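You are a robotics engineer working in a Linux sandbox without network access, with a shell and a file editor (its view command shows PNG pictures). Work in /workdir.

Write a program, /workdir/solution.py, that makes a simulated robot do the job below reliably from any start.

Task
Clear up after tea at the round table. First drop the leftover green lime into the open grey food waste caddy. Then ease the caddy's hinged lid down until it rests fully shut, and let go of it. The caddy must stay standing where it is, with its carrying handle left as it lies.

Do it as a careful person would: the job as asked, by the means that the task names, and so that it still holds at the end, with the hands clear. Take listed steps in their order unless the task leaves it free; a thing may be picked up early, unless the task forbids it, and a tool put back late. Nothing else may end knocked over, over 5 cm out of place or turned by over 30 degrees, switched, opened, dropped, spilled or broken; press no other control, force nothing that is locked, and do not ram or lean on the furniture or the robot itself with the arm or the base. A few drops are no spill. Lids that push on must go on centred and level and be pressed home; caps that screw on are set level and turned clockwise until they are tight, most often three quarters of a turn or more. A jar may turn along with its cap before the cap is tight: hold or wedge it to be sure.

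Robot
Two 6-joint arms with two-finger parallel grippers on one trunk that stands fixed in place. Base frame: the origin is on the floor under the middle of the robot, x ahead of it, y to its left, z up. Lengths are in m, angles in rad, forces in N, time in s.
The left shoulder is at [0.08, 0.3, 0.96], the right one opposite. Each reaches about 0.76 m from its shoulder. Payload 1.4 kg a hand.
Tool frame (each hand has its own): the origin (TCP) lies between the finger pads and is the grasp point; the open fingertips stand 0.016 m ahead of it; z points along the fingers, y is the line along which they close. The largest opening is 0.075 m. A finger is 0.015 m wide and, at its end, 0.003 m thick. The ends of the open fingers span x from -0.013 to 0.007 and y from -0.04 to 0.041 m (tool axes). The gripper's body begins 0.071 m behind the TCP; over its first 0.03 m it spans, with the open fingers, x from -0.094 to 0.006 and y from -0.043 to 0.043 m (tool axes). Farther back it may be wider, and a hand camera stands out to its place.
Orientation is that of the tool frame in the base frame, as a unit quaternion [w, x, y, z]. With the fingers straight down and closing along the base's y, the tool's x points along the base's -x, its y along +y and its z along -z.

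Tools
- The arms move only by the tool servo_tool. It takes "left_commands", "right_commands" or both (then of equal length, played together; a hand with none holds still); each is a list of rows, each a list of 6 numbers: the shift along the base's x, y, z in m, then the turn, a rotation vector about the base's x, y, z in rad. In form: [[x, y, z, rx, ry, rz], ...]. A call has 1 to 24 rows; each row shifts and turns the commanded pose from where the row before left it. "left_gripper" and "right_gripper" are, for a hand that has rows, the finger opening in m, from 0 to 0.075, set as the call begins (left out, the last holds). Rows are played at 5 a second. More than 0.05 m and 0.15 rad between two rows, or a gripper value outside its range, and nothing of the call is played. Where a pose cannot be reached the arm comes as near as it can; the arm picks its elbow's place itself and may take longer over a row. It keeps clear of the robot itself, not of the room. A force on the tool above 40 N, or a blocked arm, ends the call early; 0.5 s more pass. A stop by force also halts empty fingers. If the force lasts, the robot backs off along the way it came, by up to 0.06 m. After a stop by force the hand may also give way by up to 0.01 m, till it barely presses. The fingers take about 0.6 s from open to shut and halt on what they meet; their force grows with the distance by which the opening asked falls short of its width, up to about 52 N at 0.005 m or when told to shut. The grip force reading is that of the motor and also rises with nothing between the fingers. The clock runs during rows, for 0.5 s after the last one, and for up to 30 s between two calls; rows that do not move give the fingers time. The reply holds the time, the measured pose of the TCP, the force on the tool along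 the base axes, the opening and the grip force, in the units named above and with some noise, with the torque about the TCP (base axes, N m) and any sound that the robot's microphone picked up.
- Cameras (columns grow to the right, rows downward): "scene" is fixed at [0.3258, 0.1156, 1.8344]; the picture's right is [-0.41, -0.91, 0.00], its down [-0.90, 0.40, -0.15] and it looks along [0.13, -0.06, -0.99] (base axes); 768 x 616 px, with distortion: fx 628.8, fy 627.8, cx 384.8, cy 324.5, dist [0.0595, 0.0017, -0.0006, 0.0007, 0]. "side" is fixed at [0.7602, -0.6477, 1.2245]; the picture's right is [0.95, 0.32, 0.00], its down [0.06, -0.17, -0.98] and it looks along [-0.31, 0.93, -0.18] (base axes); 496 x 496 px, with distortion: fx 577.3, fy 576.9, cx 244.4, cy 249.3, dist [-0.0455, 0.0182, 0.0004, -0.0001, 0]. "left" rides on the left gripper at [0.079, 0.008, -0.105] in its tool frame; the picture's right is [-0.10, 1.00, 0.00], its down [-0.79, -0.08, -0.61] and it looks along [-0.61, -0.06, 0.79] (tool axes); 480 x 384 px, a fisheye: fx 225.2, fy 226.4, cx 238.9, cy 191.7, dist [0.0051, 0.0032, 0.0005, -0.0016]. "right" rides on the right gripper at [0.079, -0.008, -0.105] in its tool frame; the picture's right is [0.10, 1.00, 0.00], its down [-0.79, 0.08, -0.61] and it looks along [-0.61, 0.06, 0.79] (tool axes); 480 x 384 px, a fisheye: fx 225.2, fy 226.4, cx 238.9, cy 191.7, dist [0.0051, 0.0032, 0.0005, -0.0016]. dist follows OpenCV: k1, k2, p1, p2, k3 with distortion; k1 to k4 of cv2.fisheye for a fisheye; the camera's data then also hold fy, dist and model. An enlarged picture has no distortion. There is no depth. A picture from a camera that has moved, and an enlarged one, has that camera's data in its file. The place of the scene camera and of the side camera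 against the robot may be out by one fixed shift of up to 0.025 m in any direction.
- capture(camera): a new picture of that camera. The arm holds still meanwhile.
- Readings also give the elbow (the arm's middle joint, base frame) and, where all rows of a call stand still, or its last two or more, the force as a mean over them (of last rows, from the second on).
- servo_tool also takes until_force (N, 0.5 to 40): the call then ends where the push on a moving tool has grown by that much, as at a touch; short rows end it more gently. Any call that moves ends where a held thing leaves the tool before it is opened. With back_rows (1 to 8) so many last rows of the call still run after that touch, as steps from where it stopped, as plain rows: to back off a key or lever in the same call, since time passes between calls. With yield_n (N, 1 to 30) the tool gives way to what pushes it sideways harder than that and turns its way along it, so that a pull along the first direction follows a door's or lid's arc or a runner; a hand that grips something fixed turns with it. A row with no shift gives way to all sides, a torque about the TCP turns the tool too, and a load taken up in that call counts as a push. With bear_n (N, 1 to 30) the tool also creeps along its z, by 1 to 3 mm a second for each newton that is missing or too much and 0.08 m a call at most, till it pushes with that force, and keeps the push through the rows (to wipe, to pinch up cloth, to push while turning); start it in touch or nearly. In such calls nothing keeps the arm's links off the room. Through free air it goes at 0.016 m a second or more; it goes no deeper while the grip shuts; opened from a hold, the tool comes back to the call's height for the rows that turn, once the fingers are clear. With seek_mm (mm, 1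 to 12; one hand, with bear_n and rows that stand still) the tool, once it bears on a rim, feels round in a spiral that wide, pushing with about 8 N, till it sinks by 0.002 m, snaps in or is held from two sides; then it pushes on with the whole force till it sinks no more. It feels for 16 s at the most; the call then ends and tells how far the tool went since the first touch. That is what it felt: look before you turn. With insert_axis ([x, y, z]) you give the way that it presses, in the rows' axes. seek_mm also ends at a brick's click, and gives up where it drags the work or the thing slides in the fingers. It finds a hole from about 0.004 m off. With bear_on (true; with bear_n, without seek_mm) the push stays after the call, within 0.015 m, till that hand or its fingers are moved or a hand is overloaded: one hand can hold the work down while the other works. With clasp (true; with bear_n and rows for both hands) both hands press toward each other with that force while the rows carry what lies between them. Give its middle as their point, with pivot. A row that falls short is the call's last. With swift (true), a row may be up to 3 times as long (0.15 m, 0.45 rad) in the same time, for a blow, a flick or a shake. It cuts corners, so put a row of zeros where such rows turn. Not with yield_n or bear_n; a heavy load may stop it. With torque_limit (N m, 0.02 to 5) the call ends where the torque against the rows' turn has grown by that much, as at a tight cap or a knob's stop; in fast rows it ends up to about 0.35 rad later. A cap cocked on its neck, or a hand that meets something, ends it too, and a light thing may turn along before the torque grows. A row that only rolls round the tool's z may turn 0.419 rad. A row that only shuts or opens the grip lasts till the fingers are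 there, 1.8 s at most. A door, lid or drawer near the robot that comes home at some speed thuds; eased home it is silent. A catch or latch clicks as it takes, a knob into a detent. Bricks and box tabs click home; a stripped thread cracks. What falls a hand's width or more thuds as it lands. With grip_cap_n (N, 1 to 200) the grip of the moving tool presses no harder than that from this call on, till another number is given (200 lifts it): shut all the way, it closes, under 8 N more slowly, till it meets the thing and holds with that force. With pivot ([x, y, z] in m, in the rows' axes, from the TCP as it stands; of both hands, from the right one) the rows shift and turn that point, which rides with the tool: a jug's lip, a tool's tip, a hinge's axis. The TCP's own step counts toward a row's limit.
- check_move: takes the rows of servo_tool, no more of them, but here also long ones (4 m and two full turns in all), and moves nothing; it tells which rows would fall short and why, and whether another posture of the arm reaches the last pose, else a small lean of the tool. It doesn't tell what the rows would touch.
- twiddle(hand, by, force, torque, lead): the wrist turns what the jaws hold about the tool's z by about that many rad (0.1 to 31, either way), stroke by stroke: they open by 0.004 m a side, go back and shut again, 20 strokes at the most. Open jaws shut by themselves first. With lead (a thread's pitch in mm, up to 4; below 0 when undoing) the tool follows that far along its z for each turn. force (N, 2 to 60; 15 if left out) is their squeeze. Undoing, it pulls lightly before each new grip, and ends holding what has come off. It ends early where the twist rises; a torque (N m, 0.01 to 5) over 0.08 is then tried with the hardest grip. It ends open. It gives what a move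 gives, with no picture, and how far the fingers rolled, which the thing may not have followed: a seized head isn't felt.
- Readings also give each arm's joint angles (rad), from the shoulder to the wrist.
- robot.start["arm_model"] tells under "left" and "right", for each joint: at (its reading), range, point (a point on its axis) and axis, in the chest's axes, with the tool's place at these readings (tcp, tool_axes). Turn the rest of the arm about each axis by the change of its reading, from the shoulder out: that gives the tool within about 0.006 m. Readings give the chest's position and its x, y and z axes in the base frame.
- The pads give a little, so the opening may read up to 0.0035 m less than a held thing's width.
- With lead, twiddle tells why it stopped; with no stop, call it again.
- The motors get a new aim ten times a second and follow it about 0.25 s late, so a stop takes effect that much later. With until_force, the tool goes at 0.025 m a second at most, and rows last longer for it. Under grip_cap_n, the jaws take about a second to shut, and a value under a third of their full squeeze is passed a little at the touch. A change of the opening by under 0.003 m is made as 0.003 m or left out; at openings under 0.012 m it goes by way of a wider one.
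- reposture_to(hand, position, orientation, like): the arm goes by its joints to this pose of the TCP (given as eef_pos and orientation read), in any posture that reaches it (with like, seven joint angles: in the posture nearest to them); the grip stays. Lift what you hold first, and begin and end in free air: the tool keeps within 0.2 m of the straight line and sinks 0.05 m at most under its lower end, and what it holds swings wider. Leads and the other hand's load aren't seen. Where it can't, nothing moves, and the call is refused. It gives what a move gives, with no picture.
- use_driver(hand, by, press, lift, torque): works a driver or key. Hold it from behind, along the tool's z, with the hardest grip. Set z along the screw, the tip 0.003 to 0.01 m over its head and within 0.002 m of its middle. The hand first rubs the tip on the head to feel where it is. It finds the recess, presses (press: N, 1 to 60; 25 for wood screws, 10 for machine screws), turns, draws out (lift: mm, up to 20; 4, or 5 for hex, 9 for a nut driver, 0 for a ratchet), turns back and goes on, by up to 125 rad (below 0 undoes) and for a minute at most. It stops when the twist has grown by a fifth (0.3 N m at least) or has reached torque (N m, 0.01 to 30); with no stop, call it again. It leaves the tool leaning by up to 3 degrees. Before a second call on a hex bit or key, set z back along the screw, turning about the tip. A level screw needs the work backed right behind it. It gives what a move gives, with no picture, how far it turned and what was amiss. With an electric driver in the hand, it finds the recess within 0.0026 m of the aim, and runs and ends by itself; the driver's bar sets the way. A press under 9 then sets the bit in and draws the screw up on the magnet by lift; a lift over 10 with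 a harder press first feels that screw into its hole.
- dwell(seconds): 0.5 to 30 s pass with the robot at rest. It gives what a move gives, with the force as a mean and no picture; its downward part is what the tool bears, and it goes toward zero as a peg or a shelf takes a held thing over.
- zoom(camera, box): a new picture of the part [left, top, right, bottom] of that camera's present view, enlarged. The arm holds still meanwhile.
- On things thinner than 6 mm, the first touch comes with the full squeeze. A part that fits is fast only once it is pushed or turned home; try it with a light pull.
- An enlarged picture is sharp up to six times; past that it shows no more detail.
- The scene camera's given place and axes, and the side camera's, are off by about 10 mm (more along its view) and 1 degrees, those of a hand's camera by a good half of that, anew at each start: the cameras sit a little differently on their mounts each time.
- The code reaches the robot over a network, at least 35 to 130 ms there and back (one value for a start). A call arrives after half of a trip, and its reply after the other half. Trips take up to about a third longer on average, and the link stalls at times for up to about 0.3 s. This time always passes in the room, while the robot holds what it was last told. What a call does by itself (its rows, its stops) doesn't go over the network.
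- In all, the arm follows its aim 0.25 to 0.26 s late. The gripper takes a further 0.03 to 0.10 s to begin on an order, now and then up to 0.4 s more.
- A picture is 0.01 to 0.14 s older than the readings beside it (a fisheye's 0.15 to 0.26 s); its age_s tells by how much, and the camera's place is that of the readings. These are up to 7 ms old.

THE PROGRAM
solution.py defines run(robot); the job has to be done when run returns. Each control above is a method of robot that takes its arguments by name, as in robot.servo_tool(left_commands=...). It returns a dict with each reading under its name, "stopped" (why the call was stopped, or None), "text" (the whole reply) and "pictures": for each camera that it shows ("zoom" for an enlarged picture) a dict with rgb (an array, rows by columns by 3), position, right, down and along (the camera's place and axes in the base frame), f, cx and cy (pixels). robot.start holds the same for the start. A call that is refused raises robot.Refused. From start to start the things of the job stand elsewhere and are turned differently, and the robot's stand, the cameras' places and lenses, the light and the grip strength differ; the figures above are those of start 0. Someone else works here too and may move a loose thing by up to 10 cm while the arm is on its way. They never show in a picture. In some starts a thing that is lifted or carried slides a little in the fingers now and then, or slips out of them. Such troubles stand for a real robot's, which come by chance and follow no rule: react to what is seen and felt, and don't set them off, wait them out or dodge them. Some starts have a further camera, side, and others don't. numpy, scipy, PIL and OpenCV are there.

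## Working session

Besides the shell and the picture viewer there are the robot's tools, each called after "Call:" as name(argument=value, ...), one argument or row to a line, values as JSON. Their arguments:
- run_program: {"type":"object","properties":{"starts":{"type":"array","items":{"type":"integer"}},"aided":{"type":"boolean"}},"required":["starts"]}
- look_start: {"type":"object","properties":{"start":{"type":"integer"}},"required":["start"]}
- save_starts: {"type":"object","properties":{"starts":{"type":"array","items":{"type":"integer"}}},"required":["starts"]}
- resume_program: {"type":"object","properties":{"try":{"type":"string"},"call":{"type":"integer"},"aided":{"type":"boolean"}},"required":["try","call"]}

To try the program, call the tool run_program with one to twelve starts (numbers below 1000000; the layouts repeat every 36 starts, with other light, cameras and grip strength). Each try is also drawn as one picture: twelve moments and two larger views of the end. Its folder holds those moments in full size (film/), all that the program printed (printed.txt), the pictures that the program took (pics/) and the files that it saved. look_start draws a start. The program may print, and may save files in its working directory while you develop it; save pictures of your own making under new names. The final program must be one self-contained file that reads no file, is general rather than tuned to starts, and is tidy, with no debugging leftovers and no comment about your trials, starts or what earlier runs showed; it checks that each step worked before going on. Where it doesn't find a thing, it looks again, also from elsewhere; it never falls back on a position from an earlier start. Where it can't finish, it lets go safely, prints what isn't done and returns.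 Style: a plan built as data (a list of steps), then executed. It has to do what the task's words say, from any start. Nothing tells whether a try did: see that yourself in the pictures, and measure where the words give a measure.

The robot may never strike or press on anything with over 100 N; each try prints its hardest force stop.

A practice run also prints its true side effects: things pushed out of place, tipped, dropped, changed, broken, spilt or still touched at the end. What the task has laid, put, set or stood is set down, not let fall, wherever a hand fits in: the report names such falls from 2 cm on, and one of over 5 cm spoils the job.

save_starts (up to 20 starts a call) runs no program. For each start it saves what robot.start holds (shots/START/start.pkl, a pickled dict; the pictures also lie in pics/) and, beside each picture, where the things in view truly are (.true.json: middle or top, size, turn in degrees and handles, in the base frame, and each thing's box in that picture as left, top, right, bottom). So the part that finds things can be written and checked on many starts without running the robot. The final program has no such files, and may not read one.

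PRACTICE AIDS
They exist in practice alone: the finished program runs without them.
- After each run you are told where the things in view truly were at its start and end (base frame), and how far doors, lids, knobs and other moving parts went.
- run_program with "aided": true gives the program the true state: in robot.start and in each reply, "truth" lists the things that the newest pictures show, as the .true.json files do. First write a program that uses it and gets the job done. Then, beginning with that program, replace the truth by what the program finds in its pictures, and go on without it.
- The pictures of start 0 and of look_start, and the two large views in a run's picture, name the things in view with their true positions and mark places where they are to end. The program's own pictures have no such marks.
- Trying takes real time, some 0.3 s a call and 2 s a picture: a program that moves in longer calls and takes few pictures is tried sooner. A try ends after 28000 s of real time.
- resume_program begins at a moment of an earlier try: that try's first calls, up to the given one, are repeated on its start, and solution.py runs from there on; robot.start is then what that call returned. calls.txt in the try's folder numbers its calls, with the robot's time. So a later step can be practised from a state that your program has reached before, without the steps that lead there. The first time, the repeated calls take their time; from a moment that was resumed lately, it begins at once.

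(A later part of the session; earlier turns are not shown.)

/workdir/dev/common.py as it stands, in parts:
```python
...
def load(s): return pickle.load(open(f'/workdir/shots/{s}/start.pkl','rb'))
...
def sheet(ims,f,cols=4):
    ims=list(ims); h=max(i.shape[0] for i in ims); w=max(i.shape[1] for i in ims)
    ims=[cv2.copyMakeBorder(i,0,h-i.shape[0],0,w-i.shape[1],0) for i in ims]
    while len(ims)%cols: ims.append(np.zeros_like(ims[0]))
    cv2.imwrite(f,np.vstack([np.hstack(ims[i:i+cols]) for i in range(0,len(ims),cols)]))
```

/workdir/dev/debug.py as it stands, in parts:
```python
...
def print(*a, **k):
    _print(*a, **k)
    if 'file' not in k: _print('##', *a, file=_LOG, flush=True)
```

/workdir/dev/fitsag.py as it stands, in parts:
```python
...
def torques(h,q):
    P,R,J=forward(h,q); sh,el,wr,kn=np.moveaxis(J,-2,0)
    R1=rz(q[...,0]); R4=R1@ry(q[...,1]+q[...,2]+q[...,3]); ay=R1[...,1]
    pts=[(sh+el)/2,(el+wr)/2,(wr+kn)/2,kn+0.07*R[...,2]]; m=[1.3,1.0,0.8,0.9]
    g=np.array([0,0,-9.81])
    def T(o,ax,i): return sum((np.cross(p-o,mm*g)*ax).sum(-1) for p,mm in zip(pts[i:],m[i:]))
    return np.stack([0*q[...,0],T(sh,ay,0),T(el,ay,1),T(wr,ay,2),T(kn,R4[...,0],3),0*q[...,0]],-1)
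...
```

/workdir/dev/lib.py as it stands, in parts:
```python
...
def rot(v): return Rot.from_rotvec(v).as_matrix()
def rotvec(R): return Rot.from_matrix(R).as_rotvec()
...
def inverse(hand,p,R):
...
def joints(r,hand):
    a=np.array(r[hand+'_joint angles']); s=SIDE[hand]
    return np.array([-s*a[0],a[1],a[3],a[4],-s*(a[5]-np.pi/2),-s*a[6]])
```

```bash
cd /workdir; cat > dev/fits.py <<'E'
exec(open('/workdir/dev/common.py').read())
d=sys.argv[1]; lo=int(sys.argv[2]) if len(sys.argv)>2 else 0; hi=int(sys.argv[3]) if len(sys.argv)>3 else 999
ims=[cv2.resize(cv2.imread(f),(480,384),interpolation=cv2.INTER_AREA) for f in sorted(glob.glob(f'runs/{d}/fit_*.jpg')) if lo<=int(os.path.basename(f)[4:7])<=hi]
sheet(ims,'dev/a.png',4)
E
cut -c1-200 runs/011_start0/log.txt; python dev/fits.py 011_start0 7
```

```text
2 t1.1 left l [0.399 0.299 0.885] op 0.0751 F [0.2, -0.1, 0.6] lid 108.0 [0.573, 0.025, 0.819] [0.333, 0.153, 0.744]   
4 t2.3 right l [0.399 0.299 0.885] op 0.0751 F [0.3, 0.0, 0.6] lid 108.0 [0.573, 0.025, 0.819] [0.333, 0.153, 0.744]   
   fit left finge True match 0.81 n 108 lid 108.0 tcp in caddy [-156.  299.  157.] shift [0. 0. 0.] sd [1043.9 1012.1    6.9]
   fit right finge True match 0.78 n 108 lid 108.0 tcp in caddy [-156. -303.  156.] shift [0. 0. 0.] sd [1044.9 1012.2    6.8]
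5 t2.3 scene l [0.399 0.299 0.885] op 0.0751 F [0.3, 0.0, 0.6] lid 108.0 [0.573, 0.025, 0.819] [0.333, 0.153, 0.744]   
   fit scene caddy True match 0.73 n 251 lid 107.8 
   fit left caddy True match 0.53 n 74 lid 107.8 tcp in caddy [-87. 327. 154.] shift [ 7.5  9.1 -3.3] sd [7.9 5.9 3. ]
   fit right caddy True match 0.45 n 123 lid 107.7 tcp in caddy [-289. -255.  154.] shift [  4.9 -12.1  -1.7] sd [5.3 6.6 3.2]
6 t2.3 scene l [0.399 0.299 0.885] op 0.0751 F [0.3, 0.0, 0.6] lid 108.0 [0.573, 0.025, 0.819] [0.333, 0.153, 0.744]   
## Done: find the caddy.
7 t2.3 scene l [0.399 0.299 0.885] op 0.0751 F [0.3, 0.0, 0.6] lid 108.0 [0.573, 0.025, 0.819] [0.333, 0.153, 0.744]   
   lime scene True [0.339 0.159 0.748] [(0.022, 0.9)]
   plan left 1.30 [ 3.203  0.425 -1.414  0.001]
   plan right 1.20 [ 2.616  0.091  0.162 -0.002]
8 t9.2 rows12 d[ -35. -120.  -54.] l [0.366 0.181 0.833] op 0.0751 F [3.7, 0.5, 0.2] lid 108.0 [0.573, 0.025, 0.819] [0.333, 0.153, 0.744]   
10 t10.5 left l [0.366 0.182 0.833] op 0.0751 F [0.3, 1.0, 0.8] lid 108.0 [0.573, 0.025, 0.819] [0.333, 0.153, 0.744]   
   fit left caddy True match 0.61 n 56 lid 107.7 tcp in caddy [-147.  221.  102.] shift [ 6.5 -0.6  0.5] sd [3.8 3.2 2.9]
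   lime left True [0.331 0.152 0.748] [(0.052, 0.38), (0.115, 0.89)]
11 t13.0 rows7 d[-23. -27. -43.] l [0.345 0.154 0.79 ] op 0.0751 F [0.8, 1.2, 2.7] lid 108.0 [0.573, 0.025, 0.819] [0.333, 0.153, 0.744]   
13 t14.1 left l [0.345 0.154 0.79 ] op 0.0751 F [0.3, 0.0, 1.5] lid 108.0 [0.573, 0.025, 0.819] [0.333, 0.153, 0.744]   
   fit left caddy True match 0.65 n 53 lid 107.7 tcp in caddy [-175.  204.   60.] shift [ 1.6  1.6 -0.6] sd [2.2 2.  2.5]
   lime left True [0.33  0.152 0.748] [(0.051, 0.42), (0.141, 0.89)]
14 t16.8 rows8 d[-13. -13. -38.] l [0.331 0.141 0.752] op 0.0751 F [0.0, -0.2, 0.5] lid 108.0 [0.573, 0.025, 0.819] [0.333, 0.153, 0.744]   
15 t20.0 rows7 d[0. 0. 0.] l [0.33  0.141 0.752] op 0.0479 F [-1.5, -0.1, 1.2] lid 108.0 [0.573, 0.025, 0.819] [0.334, 0.152, 0.744]   
16 t22.6 rows10 d[22. 29. 77.] l [0.347 0.167 0.821] op 0.0479 F [0.3, -1.2, -3.5] lid 108.0 [0.573, 0.025, 0.819] [0.349, 0.175, 0.813]   
## Done: pick up the lime.
17 t28.5 rows21 d[228.  64. 474.] l [0.582 0.232 1.284] op 0.0479 F [-3.4, 0.9, -6.3] lid 108.0 [0.573, 0.025, 0.819] [0.595, 0.231, 1.271]   
18 t33.1 rows20 d[  -3. -212. -322.] l [0.573 0.022 0.981] op 0.0479 F [-2.6, 3.3, -0.6] lid 108.0 [0.573, 0.025, 0.819] [0.578, 0.027, 0.973]   
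19 t34.3 rows3 d[-1. -3. -7.] l [0.571 0.019 0.972] op 0.0479 F [-3.1, 2.4, -1.2] lid 108.0 [0.573, 0.025, 0.819] [0.576, 0.025, 0.964]   
20 t36.5 rows7 d[0. 0. 0.] l [0.571 0.019 0.972] op 0.0749 F [-5.1, 3.3, -0.6] lid 108.0 [0.573, 0.025, 0.819] [0.526, -0.01, 0.749] thud  
## Done: drop the lime into the caddy.
21 t36.5 scene l [0.571 0.019 0.972] op 0.0749 F [-5.1, 3.3, -0.6] lid 108.0 [0.573, 0.025, 0.819] [0.526, -0.01, 0.749]   
   lime scene False [0.33  0.152 0.748] []
   plan left 0.76 [ 2.553 -0.006  1.92   0.003  0.03   0.342]
   plan right 0.69 [ 2.476  0.165  1.917 -0.04   0.03   0.328]
22 t40.4 rows13 d[ -4. -34. 134.] l [ 0.57  -0.014  1.111] op 0.0749 F [-8.0, 5.1, -4.3] lid 108.0 [0.573, 0.025, 0.819] [0.526, -0.01, 0.749]   
23 t43.4 rows12 d[  -2.  -17. -136.] l [ 0.568 -0.032  0.977] op 0.0749 F [-4.3, 3.7, -1.0] lid 108.0 [0.573, 0.025, 0.819] [0.526, -0.01, 0.749]   
25 t44.5 left l [ 0.568 -0.032  0.977] op 0.0749 F [-4.4, 4.4, -1.0] lid 108.0 [0.573, 0.025, 0.819] [0.526, -0.01, 0.749]   
   lime left True [ 0.53  -0.018  0.748] [(0.075, 0.9)]
## Done: see that the lime is in the caddy.
   plan left 0.77 [-0.587  0.145  0.7    0.094 -0.092  0.138 -0.355  0.148  0.093]
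   plan right 0.82 [-0.216  0.256  1.     0.059 -0.144  0.095 -0.201  0.096 -0.044]
26 t50.1 rows14 d[-139.   74.  108.] l [0.433 0.04  1.074] op 0.0749 F [5.2, -6.7, 3.2] lid 108.0 [0.573, 0.025, 0.819] [0.526, -0.01, 0.749]   
27 t53.5 rows14 d[-77.  58.  11.] l [0.353 0.099 1.087] op 0.0749 F [1.1, -3.2, 1.5] lid 108.0 [0.573, 0.025, 0.819] [0.526, -0.01, 0.749]   
29 t54.6 left l [0.353 0.099 1.087] op 0.0749 F [0.4, -2.2, 1.5] lid 108.0 [0.573, 0.025, 0.819] [0.526, -0.01, 0.749]   
   fit left caddy True match 0.62 n 151 lid 107.9 tcp in caddy [-181.  147.  359.] shift [-1.  -0.7  2.1] sd [4.3 1.5 2.8]
30 t56.9 rows6 d[36. 15. -5.] l [0.388 0.115 1.087] op 0.0749 F [0.5, -2.9, 3.9] lid 108.0 [0.573, 0.025, 0.819] [0.526, -0.01, 0.749]   
31 t58.1 rows3 d[ 1. -0. -3.] l [0.389 0.114 1.085] op 0.0749 F [-0.6, -1.7, 2.1] lid 108.0 [0.573, 0.025, 0.819] [0.526, -0.01, 0.749]   
33 t59.2 left l [0.389 0.114 1.085] op 0.0749 F [-0.5, -0.6, 1.9] lid 108.0 [0.573, 0.025, 0.819] [0.526, -0.01, 0.749]   
   fit left caddy True match 0.65 n 92 lid 108.0 tcp in caddy [-144.  150.  354.] shift [-1.1 -0.1  0.2] sd [3.8 1.1 2.4]
34 t61.5 rows6 d[ 42.  14. -15.] l [0.431 0.129 1.072] op 0.0749 F [-1.6, 1.6, 0.1] lid 108.0 [0.573, 0.025, 0.819] [0.526, -0.01, 0.749]   
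35 t64.5 rows4 d[0. 0. 0.] l [0.431 0.129 1.07 ] op 0.0319 F [-0.3, 0.1, 0.7] lid 108.0 [0.573, 0.025, 0.819] [0.526, -0.01, 0.749]   
## Done: take the lid's edge.
36 t68.3 rows16 d[ 26. -65.   7.] l [0.457 0.065 1.073] op 0.0319 F [0.2, -0.4, -0.2] lid 84.0 [0.573, 0.025, 0.819] [0.526, -0.01, 0.749]   
37 t71.9 rows15 d[ 21. -53. -16.] l [0.477 0.012 1.058] op 0.0319 F [-2.2, 4.1, -1.4] lid 55.6 [0.573, 0.025, 0.819] [0.526, -0.01, 0.749]   
39 t73.0 left l [0.477 0.012 1.058] op 0.0319 F [-2.0, 4.8, -1.0] lid 55.6 [0.573, 0.025, 0.819] [0.526, -0.01, 0.749]   
   fit left caddy True match 0.62 n 120 lid 56.3 tcp in caddy [-95.  24. 324.] shift [ 5.7  0.7 -1.2] sd [1.6 1.7 0.9]
40 t77.1 rows15 d[ 16. -60. -50.] l [ 0.494 -0.047  1.012] op 0.032 F [0.7, 0.0, 1.1] lid 26.9 [0.573, 0.025, 0.819] [0.526, -0.011, 0.75]   
42 t78.2 left l [ 0.494 -0.047  1.012] op 0.032 F [-0.1, 0.5, 0.4] lid 26.9 [0.573, 0.025, 0.819] [0.526, -0.011, 0.749]   
   fit left caddy True match 0.60 n 126 lid 27.7 tcp in caddy [-98. -38. 277.] shift [ 0.7 -1.2  0.1] sd [1.2 1.7 0.8]
43 t81.7 rows12 d[  4. -18. -44.] l [ 0.498 -0.064  0.966] op 0.032 F [-2.7, 4.7, 0.4] lid 9.3 [0.573, 0.025, 0.819] [0.526, -0.01, 0.749]   
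45 t82.8 left l [ 0.498 -0.065  0.966] op 0.032 F [-3.1, 4.3, 0.6] lid 9.3 [0.573, 0.025, 0.819] [0.526, -0.01, 0.749]   
   fit left caddy True match 0.64 n 101 lid 9.6 tcp in caddy [-100.  -56.  231.] shift [ 0.4 -0.2  0.6] sd [1.3 1.7 0.8]
46 t86.5 rows13 d[  1.  -5. -20.] l [ 0.5   -0.07   0.946] op 0.0319 F [-3.0, 4.6, 1.2] lid 2.5 [0.573, 0.025, 0.819] [0.526, -0.01, 0.749]   
47 t87.7 rows3 d[-1.  1. -2.] l [ 0.5   -0.07   0.946] op 0.0319 F [-2.2, 4.4, 1.2] lid 2.5 [0.573, 0.025, 0.819] [0.526, -0.01, 0.749]   
48 t89.7 rows7 d[-49. -10.   5.] l [ 0.452 -0.083  0.939] op 0.0319 F [3.1, -5.3, -0.9] lid 2.5 [0.57, 0.021, 0.819] [0.522, -0.012, 0.749]   
## Done: ease the lid down.
   plan left 0.76 [ 2.421 -0.016  1.553  0.003 -0.057]
   plan right 0.81 [ 2.524  0.071  1.852  0.001 -0.058]
49 t92.4 rows4 d[0. 0. 0.] l [ 0.451 -0.081  0.94 ] op 0.0002 F [2.5, -2.7, -1.0] lid 2.5 [0.57, 0.021, 0.819] [0.522, -0.012, 0.749]   
50 t96.1 rows12 d[132.  54.  60.] l [ 0.582 -0.027  0.996] op 0.0002 F [-5.7, 3.4, -4.4] lid 2.5 [0.57, 0.021, 0.819] [0.522, -0.012, 0.749]   
52 t97.2 left l [ 0.582 -0.027  0.996] op 0.0002 F [-1.7, 0.8, -1.8] lid 2.5 [0.57, 0.021, 0.819] [0.522, -0.012, 0.749]   
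   fit left caddy True match 0.56 n 32 lid 3.1 tcp in caddy [ -4. -45. 255.] shift [ 1.1  5.  -4.1] sd [1.3 2.  2.9]
53 t99.8 rows8 d[  3.  -5. -33.] l [ 0.584 -0.032  0.967] op 0.0002 F [5.2, -4.3, 1.1] lid 2.5 [0.57, 0.021, 0.819] [0.522, -0.012, 0.749]   
54 t101.4 rows5 d[ -7.   4. -19.] l [ 0.582 -0.031  0.961] op 0.0002 F [3.3, -2.9, 0.8] lid 2.3 [0.57, 0.021, 0.819] [0.522, -0.012, 0.749]   
55 t102.7 rows3 d[-4.  2. -9.] l [ 0.58 -0.03  0.96] op 0.0002 F [2.9, -2.6, 1.4] lid 2.2 [0.57, 0.021, 0.819] [0.522, -0.012, 0.749]   
56 t103.9 rows3 d[-4.  2. -9.] l [ 0.579 -0.031  0.959] op 0.0 F [1.6, -2.0, 2.3] lid 1.9 [0.57, 0.021, 0.819] [0.522, -0.012, 0.749]   
57 t105.1 rows3 d[-4.  2. -9.] l [ 0.58  -0.03   0.957] op 0.0 F [6.8, -6.3, 4.7] lid 1.3 [0.57, 0.021, 0.819] [0.522, -0.012, 0.749]   
58 t106.3 rows3 d[-4.  3. -9.] l [ 0.578 -0.03   0.956] op 0.0 F [0.9, -1.2, 4.0] lid 1.0 [0.57, 0.021, 0.819] [0.521, -0.012, 0.749]   
59 t107.5 rows3 d[-5.  3. -9.] l [ 0.576 -0.029  0.952] op 0.0 F [-4.0, 2.7, 2.6] lid -0.0 [0.57, 0.021, 0.819] [0.521, -0.012, 0.75] click  
60 t108.9 rows4 d[ 28. -16.  64.] l [ 0.583 -0.032  0.963] op 0.0002 F [5.4, -3.6, 1.0] lid -0.0 [0.57, 0.021, 0.819] [0.521, -0.012, 0.749]   
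61 t110.9 rows7 d[ 1.  0. 51.] l [ 0.585 -0.032  1.03 ] op 0.0002 F [-6.3, 4.6, -3.0] lid -0.0 [0.57, 0.021, 0.819] [0.521, -0.012, 0.749]   
## Done: press the lid home.
62 t116.5 rows23 d[-186.  332. -146.] l [0.401 0.3   0.876] op 0.0002 F [4.4, 0.1, 0.8] lid -0.0 [0.57, 0.021, 0.819] [0.521, -0.012, 0.749]   
63 t116.5 scene l [0.401 0.3   0.876] op 0.0002 F [4.4, 0.1, 0.8] lid -0.0 [0.57, 0.021, 0.819] [0.521, -0.012, 0.749]   
   fit scene caddy True match 0.55 n 131 lid -0.1 
## Done: take the hands clear.
```

View /workdir/dev/a.png

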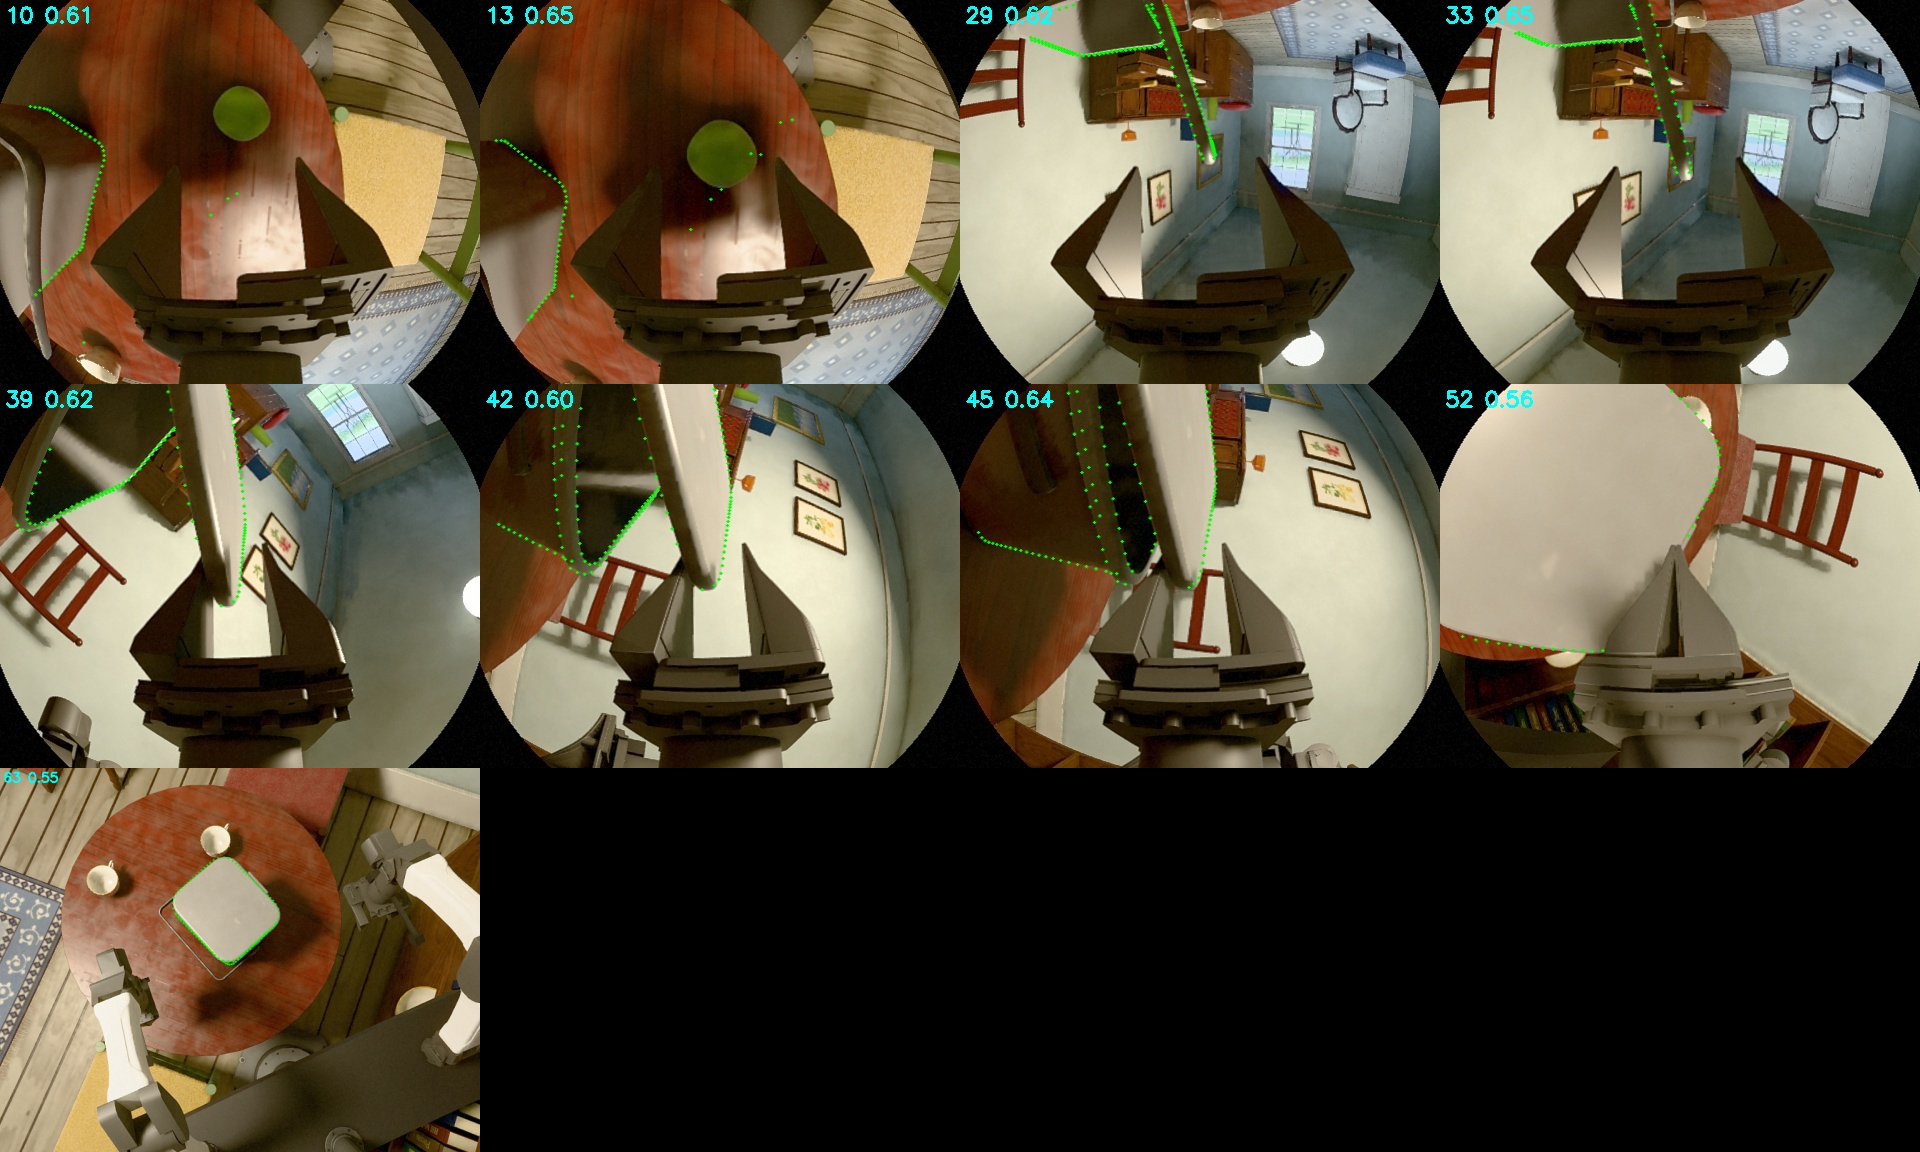

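```bash
cd /workdir; timeout 100 python - <<'E'
import sys; sys.path.insert(0,'dev')
from lib import *
from fitsag import torques
for s in (29,9,28,35):
    h,log,pics=pickle.load(open(f'runs/009_start{s}/log.pkl','rb'))
    E=[];D=[];T=[]
    for (c0,_),(c1,r) in zip(log,log[1:]):
        t=0.85; P=c0[0]+t*(c1[0]-c0[0]); R=rot(t*rotvec(c1[1]@c0[1].T))@c0[1]
        qc=inverse(h,*c1)[0]; d=qc-inverse(h,P,R)[0]; qm=joints(r,h)
        E.append(np.degrees(qc-qm)); D.append(np.where(np.abs(d)>0.015,np.sign(d),np.nan)); T.append(torques(h,qm))
    E,D,T=map(np.array,(E,D,T)); out=[]
    for j in range(6):
        k=np.isfinite(D[:,j]); A=np.c_[D[k,j],np.ones(k.sum()),T[k,j]-T[k,j].mean()]
        c=np.linalg.lstsq(A,E[k,j],rcond=None)[0]; out.append('f%.2f b%.2f g%.2f r%.2f'%(*c,(E[k,j]-A@c).std()))
    print(s,' | '.join(out))
E
```

```text
29 f0.23 b0.28 g0.00 r0.24 | f0.77 b-0.29 g0.02 r0.32 | f0.67 b0.01 g0.04 r0.73 | f0.59 b-0.55 g-0.65 r0.54 | f0.24 b0.35 g-1.21 r0.33 | f0.36 b0.28 g0.00 r0.23
9 f0.20 b-0.12 g0.00 r0.15 | f0.77 b-0.24 g0.03 r0.59 | f0.37 b-0.48 g-0.36 r0.81 | f0.69 b0.09 g0.34 r1.14 | f0.53 b-0.20 g-1.05 r0.54 | f0.37 b-0.09 g0.00 r0.38
28 f0.26 b0.21 g0.00 r0.20 | f0.67 b0.54 g0.02 r0.38 | f0.45 b-1.07 g0.18 r0.61 | f0.44 b-0.69 g-0.78 r0.47 | f0.39 b0.14 g-1.56 r0.28 | f0.42 b0.13 g0.00 r0.29
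35 f0.19 b-0.12 g0.00 r0.14 | f0.70 b-0.03 g0.05 r0.40 | f0.63 b-0.50 g-0.10 r0.45 | f0.40 b-0.33 g-0.64 r0.66 | f0.44 b-0.11 g-1.30 r0.18 | f0.37 b-0.52 g0.00 r0.22
```

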